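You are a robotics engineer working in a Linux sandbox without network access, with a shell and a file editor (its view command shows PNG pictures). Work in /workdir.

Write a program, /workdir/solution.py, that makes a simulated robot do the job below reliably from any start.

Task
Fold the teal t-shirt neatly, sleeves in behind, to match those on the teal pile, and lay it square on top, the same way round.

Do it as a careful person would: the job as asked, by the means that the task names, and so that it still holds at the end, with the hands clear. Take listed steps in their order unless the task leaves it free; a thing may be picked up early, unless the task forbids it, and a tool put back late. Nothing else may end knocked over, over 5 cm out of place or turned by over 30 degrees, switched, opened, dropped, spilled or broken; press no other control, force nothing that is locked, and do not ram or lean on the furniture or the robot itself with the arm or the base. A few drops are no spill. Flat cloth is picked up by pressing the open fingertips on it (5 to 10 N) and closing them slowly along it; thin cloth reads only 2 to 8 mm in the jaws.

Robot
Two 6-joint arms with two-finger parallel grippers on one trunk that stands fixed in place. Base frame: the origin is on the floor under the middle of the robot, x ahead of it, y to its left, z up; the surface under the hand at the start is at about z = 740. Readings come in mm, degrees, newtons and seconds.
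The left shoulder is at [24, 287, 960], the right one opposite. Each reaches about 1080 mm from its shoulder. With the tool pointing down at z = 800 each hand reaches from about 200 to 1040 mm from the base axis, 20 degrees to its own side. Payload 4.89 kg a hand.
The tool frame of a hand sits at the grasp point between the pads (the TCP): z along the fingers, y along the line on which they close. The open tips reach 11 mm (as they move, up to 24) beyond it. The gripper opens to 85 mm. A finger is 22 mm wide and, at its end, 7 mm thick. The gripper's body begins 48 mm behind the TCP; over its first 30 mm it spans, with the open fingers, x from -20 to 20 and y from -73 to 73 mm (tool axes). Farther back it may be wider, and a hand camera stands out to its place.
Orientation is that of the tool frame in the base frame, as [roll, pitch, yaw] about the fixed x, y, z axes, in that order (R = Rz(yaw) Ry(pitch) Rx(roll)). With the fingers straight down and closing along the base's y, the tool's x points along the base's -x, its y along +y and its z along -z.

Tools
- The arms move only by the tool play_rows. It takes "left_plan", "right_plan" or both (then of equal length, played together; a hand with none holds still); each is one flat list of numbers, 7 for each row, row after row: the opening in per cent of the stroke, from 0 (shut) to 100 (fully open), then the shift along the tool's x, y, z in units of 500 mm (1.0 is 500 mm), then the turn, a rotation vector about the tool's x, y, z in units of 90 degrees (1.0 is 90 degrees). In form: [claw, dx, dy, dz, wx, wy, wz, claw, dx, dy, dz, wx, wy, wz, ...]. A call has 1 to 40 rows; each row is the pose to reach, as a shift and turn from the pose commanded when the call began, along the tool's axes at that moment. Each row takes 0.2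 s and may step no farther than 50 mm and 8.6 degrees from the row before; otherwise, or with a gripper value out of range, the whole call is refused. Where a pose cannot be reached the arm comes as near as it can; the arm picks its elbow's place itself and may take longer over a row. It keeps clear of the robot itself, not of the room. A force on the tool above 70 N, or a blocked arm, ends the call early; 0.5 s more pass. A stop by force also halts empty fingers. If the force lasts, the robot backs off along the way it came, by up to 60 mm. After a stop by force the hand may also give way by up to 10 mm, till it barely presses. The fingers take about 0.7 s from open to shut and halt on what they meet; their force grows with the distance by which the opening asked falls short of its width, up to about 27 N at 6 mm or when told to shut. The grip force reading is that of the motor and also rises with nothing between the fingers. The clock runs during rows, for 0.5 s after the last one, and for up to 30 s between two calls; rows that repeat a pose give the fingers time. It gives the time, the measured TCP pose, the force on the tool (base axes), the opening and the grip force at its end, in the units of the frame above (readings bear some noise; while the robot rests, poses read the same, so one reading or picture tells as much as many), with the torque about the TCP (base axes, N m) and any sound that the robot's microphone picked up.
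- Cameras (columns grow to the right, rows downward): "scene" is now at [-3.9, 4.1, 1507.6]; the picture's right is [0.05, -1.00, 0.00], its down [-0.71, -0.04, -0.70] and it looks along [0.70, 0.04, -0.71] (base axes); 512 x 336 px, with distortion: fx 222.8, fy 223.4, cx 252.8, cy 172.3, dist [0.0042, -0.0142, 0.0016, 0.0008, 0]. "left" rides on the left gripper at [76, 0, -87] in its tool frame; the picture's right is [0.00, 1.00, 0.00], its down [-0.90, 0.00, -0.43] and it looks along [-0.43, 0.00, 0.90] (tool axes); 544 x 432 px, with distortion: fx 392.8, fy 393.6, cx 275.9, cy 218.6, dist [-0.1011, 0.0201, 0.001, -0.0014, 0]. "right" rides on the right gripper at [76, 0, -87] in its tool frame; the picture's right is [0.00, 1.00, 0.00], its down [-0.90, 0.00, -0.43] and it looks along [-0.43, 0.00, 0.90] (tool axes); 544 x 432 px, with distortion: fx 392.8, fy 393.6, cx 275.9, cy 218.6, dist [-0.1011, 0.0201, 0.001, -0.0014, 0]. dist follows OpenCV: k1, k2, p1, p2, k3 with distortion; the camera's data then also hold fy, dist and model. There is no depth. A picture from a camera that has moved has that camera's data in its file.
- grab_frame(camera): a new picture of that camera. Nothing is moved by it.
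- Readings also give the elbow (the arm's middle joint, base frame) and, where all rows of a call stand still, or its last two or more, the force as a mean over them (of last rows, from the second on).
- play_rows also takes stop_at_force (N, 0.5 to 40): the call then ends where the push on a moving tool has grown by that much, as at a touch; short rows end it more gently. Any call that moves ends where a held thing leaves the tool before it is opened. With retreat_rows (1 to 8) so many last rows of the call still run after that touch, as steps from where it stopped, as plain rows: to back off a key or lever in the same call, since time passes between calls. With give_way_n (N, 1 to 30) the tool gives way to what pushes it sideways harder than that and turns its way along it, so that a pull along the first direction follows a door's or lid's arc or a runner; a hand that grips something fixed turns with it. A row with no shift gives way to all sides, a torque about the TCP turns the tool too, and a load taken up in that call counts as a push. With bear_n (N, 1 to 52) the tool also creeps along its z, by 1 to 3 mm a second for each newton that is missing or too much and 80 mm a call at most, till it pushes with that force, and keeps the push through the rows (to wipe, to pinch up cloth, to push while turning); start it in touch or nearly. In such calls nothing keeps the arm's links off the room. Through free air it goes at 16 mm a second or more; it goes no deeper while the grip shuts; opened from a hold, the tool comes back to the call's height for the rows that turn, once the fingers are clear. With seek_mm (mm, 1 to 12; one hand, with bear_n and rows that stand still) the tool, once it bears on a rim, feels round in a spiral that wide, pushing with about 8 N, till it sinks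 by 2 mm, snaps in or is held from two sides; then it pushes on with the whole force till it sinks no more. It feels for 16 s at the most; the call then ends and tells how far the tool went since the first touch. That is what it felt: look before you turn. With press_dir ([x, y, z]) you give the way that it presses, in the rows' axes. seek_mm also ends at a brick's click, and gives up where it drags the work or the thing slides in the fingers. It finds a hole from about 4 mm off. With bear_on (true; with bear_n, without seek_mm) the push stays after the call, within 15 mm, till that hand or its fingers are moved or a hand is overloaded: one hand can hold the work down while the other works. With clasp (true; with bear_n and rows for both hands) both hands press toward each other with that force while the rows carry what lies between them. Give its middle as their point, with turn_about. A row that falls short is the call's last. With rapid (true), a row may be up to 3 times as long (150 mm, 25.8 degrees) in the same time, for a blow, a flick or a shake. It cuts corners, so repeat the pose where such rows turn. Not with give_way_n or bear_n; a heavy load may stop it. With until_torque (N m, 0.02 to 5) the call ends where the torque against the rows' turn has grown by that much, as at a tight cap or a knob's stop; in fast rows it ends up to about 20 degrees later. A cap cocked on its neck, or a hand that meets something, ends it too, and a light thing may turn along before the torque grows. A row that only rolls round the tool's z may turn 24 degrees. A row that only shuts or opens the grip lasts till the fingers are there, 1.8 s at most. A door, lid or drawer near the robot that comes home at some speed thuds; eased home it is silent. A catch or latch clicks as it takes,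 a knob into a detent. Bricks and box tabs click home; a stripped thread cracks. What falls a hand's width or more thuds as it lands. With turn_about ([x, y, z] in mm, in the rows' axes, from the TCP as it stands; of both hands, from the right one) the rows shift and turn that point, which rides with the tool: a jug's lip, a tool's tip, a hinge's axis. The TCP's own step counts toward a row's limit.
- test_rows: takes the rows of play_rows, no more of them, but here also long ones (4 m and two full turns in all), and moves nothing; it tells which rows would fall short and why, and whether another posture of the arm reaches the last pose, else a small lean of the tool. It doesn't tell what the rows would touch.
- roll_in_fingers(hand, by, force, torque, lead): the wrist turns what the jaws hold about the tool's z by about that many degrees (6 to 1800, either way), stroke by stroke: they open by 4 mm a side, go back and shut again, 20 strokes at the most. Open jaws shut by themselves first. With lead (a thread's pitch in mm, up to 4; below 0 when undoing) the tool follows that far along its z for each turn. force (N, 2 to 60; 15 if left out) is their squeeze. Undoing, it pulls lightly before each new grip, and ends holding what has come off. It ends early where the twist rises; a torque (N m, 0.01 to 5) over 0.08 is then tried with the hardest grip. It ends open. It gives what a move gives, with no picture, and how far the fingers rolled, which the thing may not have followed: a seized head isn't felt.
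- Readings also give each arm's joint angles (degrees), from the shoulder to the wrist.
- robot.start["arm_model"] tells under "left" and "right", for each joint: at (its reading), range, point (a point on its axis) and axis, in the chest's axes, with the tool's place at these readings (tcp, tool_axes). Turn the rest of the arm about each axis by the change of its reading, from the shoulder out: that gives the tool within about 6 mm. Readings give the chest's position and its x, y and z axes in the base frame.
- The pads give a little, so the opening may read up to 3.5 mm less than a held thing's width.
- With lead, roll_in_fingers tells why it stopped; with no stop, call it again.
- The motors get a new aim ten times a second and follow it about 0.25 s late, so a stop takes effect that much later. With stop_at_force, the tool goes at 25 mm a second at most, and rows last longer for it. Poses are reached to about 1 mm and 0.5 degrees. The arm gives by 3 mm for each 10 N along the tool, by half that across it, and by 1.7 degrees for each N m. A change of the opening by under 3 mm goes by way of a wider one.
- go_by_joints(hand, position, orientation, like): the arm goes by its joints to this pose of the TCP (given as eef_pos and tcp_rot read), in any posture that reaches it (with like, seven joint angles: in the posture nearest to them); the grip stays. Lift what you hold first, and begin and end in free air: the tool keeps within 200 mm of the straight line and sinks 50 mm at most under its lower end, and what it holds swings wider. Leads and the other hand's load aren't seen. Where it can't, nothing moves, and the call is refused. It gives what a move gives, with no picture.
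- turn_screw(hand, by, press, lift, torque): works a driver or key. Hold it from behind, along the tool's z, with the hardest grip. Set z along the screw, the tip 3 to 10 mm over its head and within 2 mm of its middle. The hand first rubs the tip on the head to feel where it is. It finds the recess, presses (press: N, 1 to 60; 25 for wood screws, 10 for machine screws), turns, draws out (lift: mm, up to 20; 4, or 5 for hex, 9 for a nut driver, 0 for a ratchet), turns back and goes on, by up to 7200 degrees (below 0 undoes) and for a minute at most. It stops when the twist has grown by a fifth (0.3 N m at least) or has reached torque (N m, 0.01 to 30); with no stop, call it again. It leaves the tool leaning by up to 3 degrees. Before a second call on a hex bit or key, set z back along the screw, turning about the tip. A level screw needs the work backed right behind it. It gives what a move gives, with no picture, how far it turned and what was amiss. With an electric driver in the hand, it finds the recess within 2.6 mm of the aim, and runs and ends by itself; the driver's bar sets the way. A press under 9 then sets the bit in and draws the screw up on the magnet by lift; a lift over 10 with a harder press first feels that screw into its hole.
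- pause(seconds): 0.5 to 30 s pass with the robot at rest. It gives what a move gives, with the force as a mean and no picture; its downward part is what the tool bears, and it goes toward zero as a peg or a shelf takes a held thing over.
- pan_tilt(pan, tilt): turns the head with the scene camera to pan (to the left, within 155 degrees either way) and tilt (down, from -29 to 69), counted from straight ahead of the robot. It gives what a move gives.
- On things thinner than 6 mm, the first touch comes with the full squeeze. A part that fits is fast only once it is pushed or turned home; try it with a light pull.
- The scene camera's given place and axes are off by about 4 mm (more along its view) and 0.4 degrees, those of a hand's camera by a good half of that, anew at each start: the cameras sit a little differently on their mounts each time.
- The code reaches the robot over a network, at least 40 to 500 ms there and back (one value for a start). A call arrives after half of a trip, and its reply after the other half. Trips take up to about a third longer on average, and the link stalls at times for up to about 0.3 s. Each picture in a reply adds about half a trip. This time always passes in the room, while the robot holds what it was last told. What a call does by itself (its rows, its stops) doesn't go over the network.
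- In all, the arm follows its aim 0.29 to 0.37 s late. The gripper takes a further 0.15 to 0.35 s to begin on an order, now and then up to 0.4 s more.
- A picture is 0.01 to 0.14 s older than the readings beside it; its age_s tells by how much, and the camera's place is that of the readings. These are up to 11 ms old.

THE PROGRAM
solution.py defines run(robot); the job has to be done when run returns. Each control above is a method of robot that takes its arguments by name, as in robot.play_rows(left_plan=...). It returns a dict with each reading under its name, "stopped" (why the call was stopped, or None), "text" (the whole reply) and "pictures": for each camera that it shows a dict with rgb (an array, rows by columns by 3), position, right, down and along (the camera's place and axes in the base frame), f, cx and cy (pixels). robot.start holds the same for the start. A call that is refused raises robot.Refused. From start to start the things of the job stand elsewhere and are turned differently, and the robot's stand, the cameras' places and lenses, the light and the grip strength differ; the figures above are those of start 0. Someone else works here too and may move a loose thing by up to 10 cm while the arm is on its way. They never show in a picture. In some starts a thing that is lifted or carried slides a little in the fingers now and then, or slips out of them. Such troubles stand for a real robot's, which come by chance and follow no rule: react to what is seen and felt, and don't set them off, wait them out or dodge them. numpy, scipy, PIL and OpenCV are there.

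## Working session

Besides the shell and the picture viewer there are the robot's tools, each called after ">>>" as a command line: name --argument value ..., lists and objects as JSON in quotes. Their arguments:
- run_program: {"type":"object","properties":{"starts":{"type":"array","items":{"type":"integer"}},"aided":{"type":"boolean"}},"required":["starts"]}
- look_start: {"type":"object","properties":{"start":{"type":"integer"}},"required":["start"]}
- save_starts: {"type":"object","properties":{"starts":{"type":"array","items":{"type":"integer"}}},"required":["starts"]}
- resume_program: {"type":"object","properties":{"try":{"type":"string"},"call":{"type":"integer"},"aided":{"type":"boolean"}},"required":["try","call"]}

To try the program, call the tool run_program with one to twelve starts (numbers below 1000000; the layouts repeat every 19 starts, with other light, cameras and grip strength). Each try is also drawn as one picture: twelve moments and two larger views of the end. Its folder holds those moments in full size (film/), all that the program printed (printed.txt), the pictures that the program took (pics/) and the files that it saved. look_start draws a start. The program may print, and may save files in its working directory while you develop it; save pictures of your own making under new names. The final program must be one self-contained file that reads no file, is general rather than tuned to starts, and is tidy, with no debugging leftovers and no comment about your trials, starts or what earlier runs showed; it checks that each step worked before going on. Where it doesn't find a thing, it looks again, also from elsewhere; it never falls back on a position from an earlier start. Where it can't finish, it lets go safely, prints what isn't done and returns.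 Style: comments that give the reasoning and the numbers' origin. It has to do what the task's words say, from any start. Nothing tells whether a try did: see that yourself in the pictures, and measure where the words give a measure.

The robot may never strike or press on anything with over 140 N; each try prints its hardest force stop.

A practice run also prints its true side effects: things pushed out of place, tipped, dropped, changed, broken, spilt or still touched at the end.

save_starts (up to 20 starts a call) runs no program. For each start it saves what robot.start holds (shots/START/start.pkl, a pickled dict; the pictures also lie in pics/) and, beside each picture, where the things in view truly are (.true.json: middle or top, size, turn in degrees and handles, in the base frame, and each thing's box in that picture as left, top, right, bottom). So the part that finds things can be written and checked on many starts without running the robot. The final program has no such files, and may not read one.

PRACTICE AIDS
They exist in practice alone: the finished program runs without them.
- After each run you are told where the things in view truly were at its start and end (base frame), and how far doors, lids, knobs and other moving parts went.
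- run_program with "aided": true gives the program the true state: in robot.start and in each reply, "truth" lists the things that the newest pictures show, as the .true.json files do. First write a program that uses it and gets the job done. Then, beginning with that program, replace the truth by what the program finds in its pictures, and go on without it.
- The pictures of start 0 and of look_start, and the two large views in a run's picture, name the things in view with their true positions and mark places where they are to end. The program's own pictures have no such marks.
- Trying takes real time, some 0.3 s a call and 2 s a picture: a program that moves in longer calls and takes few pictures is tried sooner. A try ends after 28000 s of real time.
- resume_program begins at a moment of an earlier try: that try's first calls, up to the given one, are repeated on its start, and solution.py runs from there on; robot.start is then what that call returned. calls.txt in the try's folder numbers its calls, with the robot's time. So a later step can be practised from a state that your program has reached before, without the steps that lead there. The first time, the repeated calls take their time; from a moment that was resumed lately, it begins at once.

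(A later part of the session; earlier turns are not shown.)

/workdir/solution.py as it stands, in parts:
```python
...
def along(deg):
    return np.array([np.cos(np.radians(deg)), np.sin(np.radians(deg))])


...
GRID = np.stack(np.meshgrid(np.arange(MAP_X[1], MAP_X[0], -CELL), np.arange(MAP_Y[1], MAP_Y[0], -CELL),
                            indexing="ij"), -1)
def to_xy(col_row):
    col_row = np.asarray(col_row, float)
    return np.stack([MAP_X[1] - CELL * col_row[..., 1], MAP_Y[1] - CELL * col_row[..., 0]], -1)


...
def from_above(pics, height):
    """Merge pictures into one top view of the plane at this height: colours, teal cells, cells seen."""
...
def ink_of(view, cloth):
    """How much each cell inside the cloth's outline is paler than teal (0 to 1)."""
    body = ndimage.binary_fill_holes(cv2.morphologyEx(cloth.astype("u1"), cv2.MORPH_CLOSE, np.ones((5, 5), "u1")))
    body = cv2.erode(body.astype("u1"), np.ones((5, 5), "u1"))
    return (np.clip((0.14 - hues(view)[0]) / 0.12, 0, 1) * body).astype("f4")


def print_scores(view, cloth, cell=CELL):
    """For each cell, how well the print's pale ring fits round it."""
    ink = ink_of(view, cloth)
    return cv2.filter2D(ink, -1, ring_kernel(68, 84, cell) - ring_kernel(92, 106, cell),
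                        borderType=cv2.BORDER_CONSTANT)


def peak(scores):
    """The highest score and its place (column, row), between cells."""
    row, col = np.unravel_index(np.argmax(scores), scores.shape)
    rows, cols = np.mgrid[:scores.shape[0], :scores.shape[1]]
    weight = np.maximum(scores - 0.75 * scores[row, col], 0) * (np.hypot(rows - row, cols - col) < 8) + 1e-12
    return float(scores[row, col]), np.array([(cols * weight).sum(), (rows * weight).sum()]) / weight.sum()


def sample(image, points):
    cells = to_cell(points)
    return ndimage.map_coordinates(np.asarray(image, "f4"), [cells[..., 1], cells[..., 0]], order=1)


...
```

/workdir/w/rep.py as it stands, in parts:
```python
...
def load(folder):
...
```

View /workdir/w/a.png

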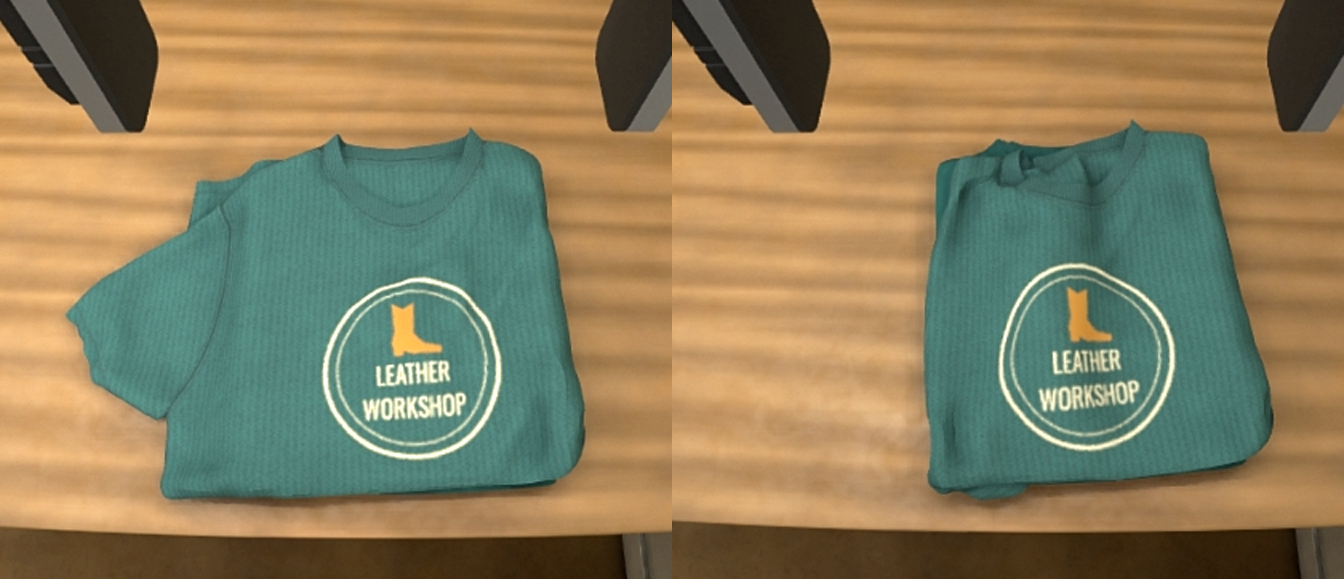

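View /workdir/runs/012_start24/film.png

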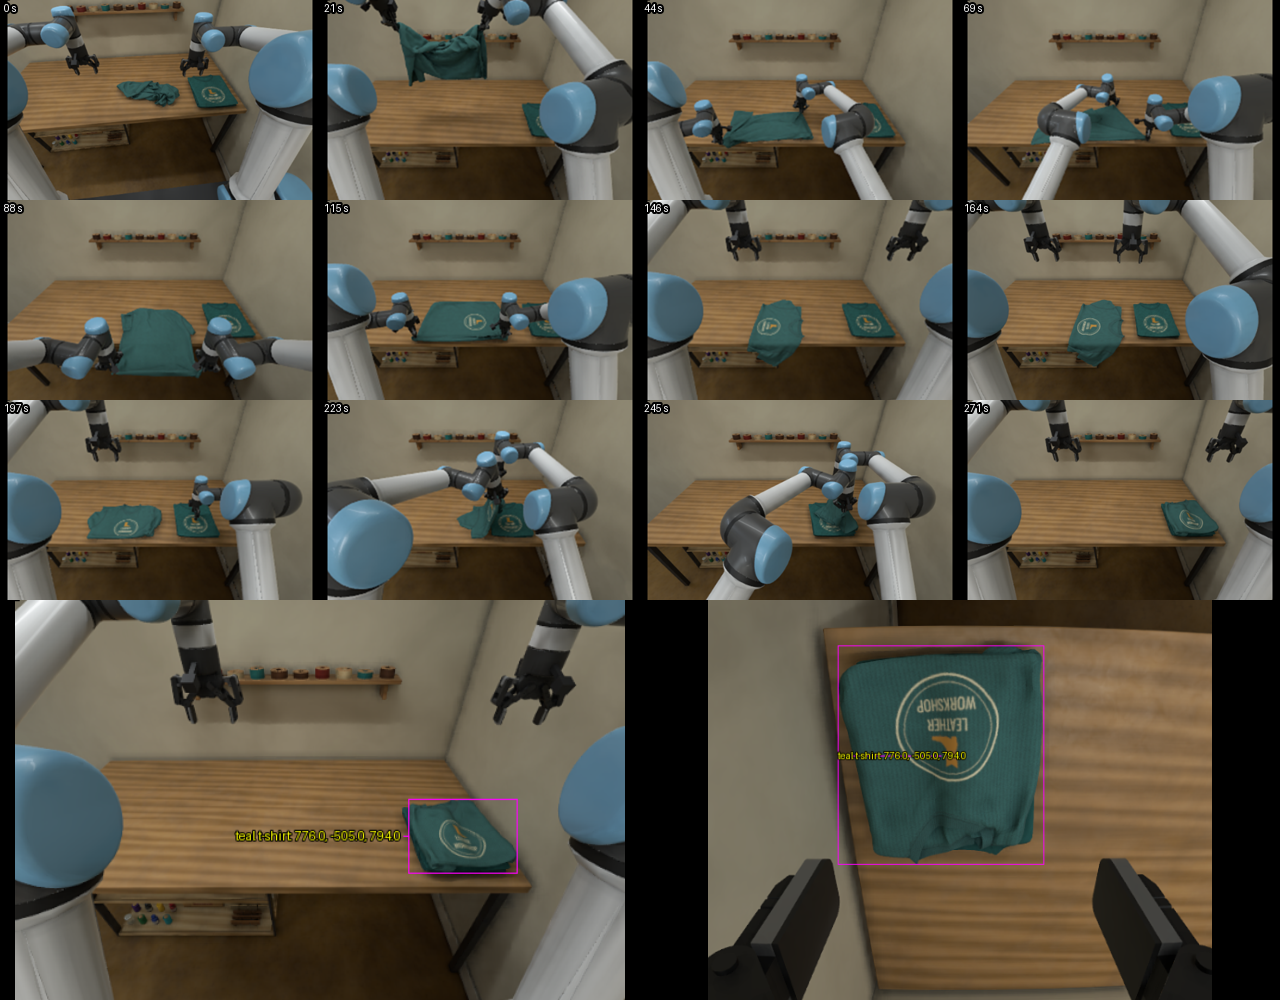

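```bash
cd /workdir && python3 - <<'EOF'
import cv2,numpy as np
d='runs/012_start24/'
ims=[cv2.imread(d+'v05_fold.png')[110:250,200:370],cv2.imread(d+'v07_fold.png')[110:250,250:420],cv2.imread(d+'v10_end.png')[130:270,310:480]]
cv2.imwrite('w/a.png',np.hstack([cv2.resize(cv2.convertScaleAbs(i,alpha=1.8),None,fx=3,fy=3,interpolation=cv2.INTER_CUBIC) for i in ims]))
EOF
grep -A8 -E '^--- (30|31|32|34)$' runs/012_start24/replies.txt | grep -v joint | cut -c1-200 | head -50
```

```text
--- 30
time: 241.0
left_eef_pos: [652.5, -98.1, 808.2]
left_tcp_rot: [179.4, 0.3, -179.6]
left_contact_force: [-1.7, 3.7, 7.2]
left_gripper_width: 6.5
left_grasp_force: 12.7
right_eef_pos: [871.5, -99.0, 807.4]
--
--- 31
time: 242.7
left_eef_pos: [652.8, -99.0, 808.1]
left_tcp_rot: [179.4, 0.3, -179.5]
left_contact_force: [-1.1, 2.9, 5.3]
left_mean force: [-0.75, 2.54, 4.97]
left_gripper_width: 4.8
left_grasp_force: 22.8
--
--- 32
time: 245.4
left_eef_pos: [645.7, -260.6, 975.3]
left_tcp_rot: [-170.6, 7.4, -178.9]
left_contact_force: [0.7, -0.1, -1.2]
left_gripper_width: 4.2
left_grasp_force: 22.8
right_eef_pos: [874.7, -264.7, 975.7]
--
--- 34
time: 248.6
left_eef_pos: [648.1, -112.1, 828.0]
left_tcp_rot: [-171.8, 8.9, -178.6]
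left_contact_force: [0.5, 0.4, 1.3]
left_gripper_width: 4.2
left_grasp_force: 22.5
right_eef_pos: [873.6, -113.1, 826.6]
```

View /workdir/w/a.png

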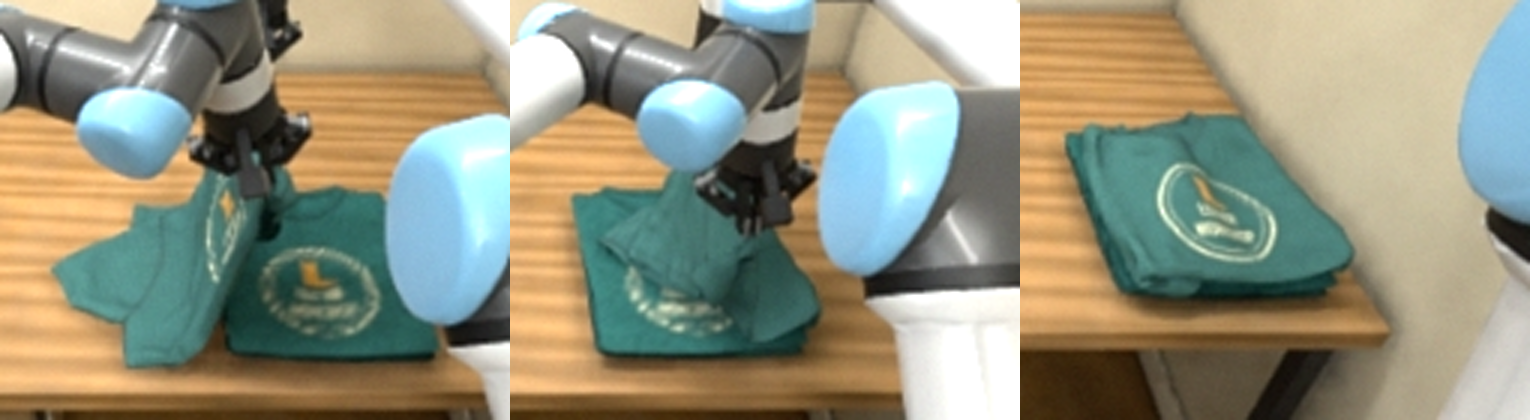

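```bash
cd /workdir && for k in 24 25 27 29 30 31 33 34; do grep -E "shape \{|hem line" runs/009_start$k/log.txt | cut -d']' -f2- | cut -c1-190 | tr '\n' ' '; echo; done; cat > w/t.py <<'EOF'
import pickle,cv2,numpy as np,glob
exec(open('/workdir/solution.py').read())
ims=[]
for f,h in [('012_start24/d020_look',750),('012_start24/d028_right',785),('009_start25/d064_look',750),('009_start30/d068_look',750)]:
    p,t=pickle.load(open(f'/workdir/runs/{f}.pkl','rb')); v,c,_=from_above(p,h)
    s,cell=peak(print_scores(v,c)*((GRID[...,1]>0) if 'look' in f else 1)); x,y=cell.astype(int)
    im=cv2.resize(cv2.convertScaleAbs(v[y-130:y+70,x-130:x+110,::-1],alpha=1.6),None,fx=1.7,fy=1.7,interpolation=cv2.INTER_CUBIC)
    if '009' in f: im=cv2.resize(cv2.convertScaleAbs(np.rot90(v[y-130:y+110,x-70:x+130,::-1]).copy(),alpha=1.6),None,fx=1.7,fy=1.7,interpolation=cv2.INTER_CUBIC)
    for u in (-100,150,200): cv2.line(im,(0,int((130-u/2.5)*1.7)),(30,int((130-u/2.5)*1.7)),(255,255,255))
    ims.append(im)
cv2.imwrite('/workdir/w/a.png',np.hstack(ims))
EOF
python3 w/t.py
```

```text
 shape {'frame': (array([770.4,  30.7]), 272), 'top': 235.92, 'hem': 379.0, 'left': 229.44, 'right': -183.87, 'width': 413.31, 'rough': 6.07, 'taper': 0.08}    hem line [[212.0, -358.0], [226.0, -390.0]] 1.9825238610843805 [767.3 130.6] 
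 shape {'frame': (array([826.8,  23.6]), 269), 'top': 236.76, 'hem': 378.0, 'left': 192.63, 'right': -251.54, 'width': 444.16, 'rough': 12.5, 'taper': -0.09}    hem line [[206.0, -420.0], [226.0, -376.0]] -6.0 [828.3 124.6] 
 shape {'frame': (array([810.3,  10.6]), 273), 'top': 236.59, 'hem': 382.0, 'left': 215.39, 'right': -201.29, 'width': 416.68, 'rough': 7.81, 'taper': 0.16}    hem line [[215.0, -388.0], [220.0, -389.0]] -0.4407280727610142 [804.7 110.4] 
 shape {'frame': (array([819.1,  25.3]), 269), 'top': 238.83, 'hem': 402.0, 'left': 202.28, 'right': -245.43, 'width': 447.71, 'rough': 10.69, 'taper': -0.03}    hem line [[205.0, -414.0], [232.0, -394.0]] -5.1646235803489065 [821.  128.1] 
 shape {'frame': (array([842.8,  -5.3]), 268), 'top': 235.82, 'hem': 385.0, 'left': 173.01, 'right': -256.06, 'width': 429.07, 'rough': 10.91, 'taper': -0.17}    hem line [[215.0, -382.0], [227.0, -382.0]] -1.3219756595369827 [846.9  94.6] 
 shape {'frame': (array([819.4,  -7.9]), 276), 'top': 235.42, 'hem': 404.0, 'left': 222.88, 'right': -219.41, 'width': 442.29, 'rough': 6.52, 'taper': 0.11}    hem line [[222.0, -396.0], [216.0, -411.0]] 2.3126113392735625 [808.8  93.7] 
 shape {'frame': (array([823.5, -18.6]), 272), 'top': 204.59, 'hem': 408.0, 'left': 205.22, 'right': -235.93, 'width': 441.16, 'rough': 4.33, 'taper': -0.06}    hem line [[197.0, -413.0], [188.0, -403.0]] -0.11018405554297528 [818.8  99.1] 
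 shape {'frame': (array([842.4,  38.5]), 272), 'top': 214.43, 'hem': 384.0, 'left': 193.44, 'right': -235.49, 'width': 428.93, 'rough': 7.5, 'taper': 0.06} 
```

View /workdir/w/a.png

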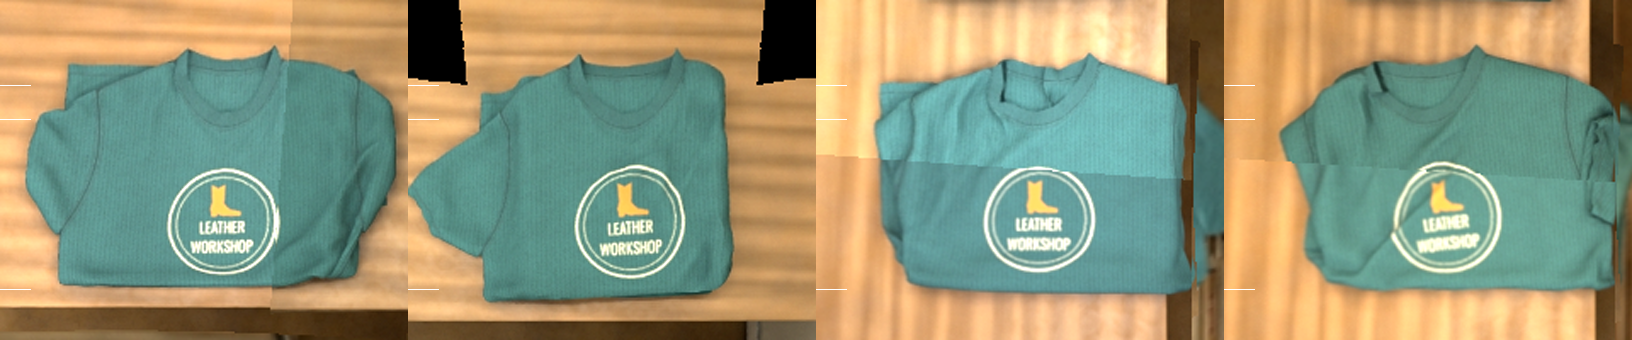

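```bash
cd /workdir && cat > w/t.py <<'EOF'
import pickle,cv2,numpy as np,glob
exec(open('/workdir/solution.py').read())
def ring(view,cloth,c):
    ink=ink_of(view,cloth); a=np.arange(0,360,5.0); r=np.arange(58,96,1.5)
    P=c+along(a).T[:,None,:]*r[None,:,None]; I=sample(ink,P)
    has=I.max(1)>0.35; outer=np.array([r[np.nonzero(i>0.5*i.max())[0][-1]] if i.max()>0 else 0 for i in I])
    return has.mean().round(2), np.percentile(outer,[3,50,97]), np.percentile(I.max(1),[5,50]).round(2)
for f in sorted(glob.glob('/workdir/runs/009_start*/d*_stack.pkl'))+sorted(glob.glob('/workdir/runs/012*/d*_[rsf]*.pkl'))+sorted(glob.glob('/workdir/runs/009_start2*/d003_pile.pkl')):
    p,t=pickle.load(open(f,'rb')); v,c,_=from_above(p,795 if 'pile' not in f else 779)
    s,cell=peak(print_scores(v,c)); print(f[14:],round(s,2),to_xy(cell).round(),ring(v,c,to_xy(cell)))
EOF
python3 w/t.py
```

```text
009_start24/d074_stack.pkl 0.37 [ 729. -252.] (np.float64(1.0), array([74.695, 80.5  , 85.   ]), array([0.48, 0.9 ]))
009_start25/d074_stack.pkl 0.4 [ 744. -267.] (np.float64(1.0), array([80.5, 83.5, 85. ]), array([0.72, 0.88]))
009_start27/d075_stack.pkl 0.49 [ 737. -254.] (np.float64(1.0), array([73. , 77.5, 82. ]), array([0.98, 1.  ]))
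009_start29/d076_stack.pkl 0.46 [ 740. -253.] (np.float64(0.74), array([ 0.   , 80.5  , 84.805]), array([0., 1.]))
009_start30/d078_stack.pkl 0.33 [ 727. -261.] (np.float64(1.0), array([58.   , 73.   , 87.805]), array([0.67, 0.99]))
009_start31/d077_stack.pkl 0.64 [ 737. -268.] (np.float64(0.97), array([73. , 83.5, 86.5]), array([0.56, 1.  ]))
009_start33/d098_stack.pkl 0.5 [ 757. -268.] (np.float64(1.0), array([77.5  , 82.   , 89.305]), array([0.95, 1.  ]))
012_start24/d028_right.pkl 0.4 [ 724. -236.] (np.float64(1.0), array([77.5  , 80.5  , 84.805]), array([0.79, 0.93]))
012_start24/d037_stack.pkl 0.39 [ 731. -234.] (np.float64(1.0), array([76.   , 80.5  , 87.805]), array([0.81, 0.94]))
012_start24/d042_final.pkl 0.41 [ 729. -493.] (np.float64(1.0), array([76.   , 80.5  , 87.805]), array([0.83, 0.95]))
009_start24/d003_pile.pkl 0.41 [ 726. -488.] (np.float64(0.89), array([68.695, 79.   , 82.   ]), array([0.18, 0.75]))
009_start25/d003_pile.pkl 0.36 [ 749. -489.] (np.float64(0.89), array([65.695, 79.   , 82.   ]), array([0.12, 0.69]))
009_start26/d003_pile.pkl 0.5 [ 756. -485.] (np.float64(0.93), array([74.695, 79.   , 82.   ]), array([0.26, 0.83]))
009_start27/d003_pile.pkl 0.59 [ 777. -489.] (np.float64(0.94), array([73.585, 80.5  , 83.5  ]), array([0.37, 0.96]))
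009_start28/d003_pile.pkl 0.51 [ 771. -482.] (np.float64(0.93), array([71.89 , 79.   , 83.305]), array([0.31, 0.89]))
009_start29/d003_pile.pkl 0.6 [ 761. -482.] (np.float64(0.94), array([76. , 80.5, 83.5]), array([0.37, 0.93]))
```

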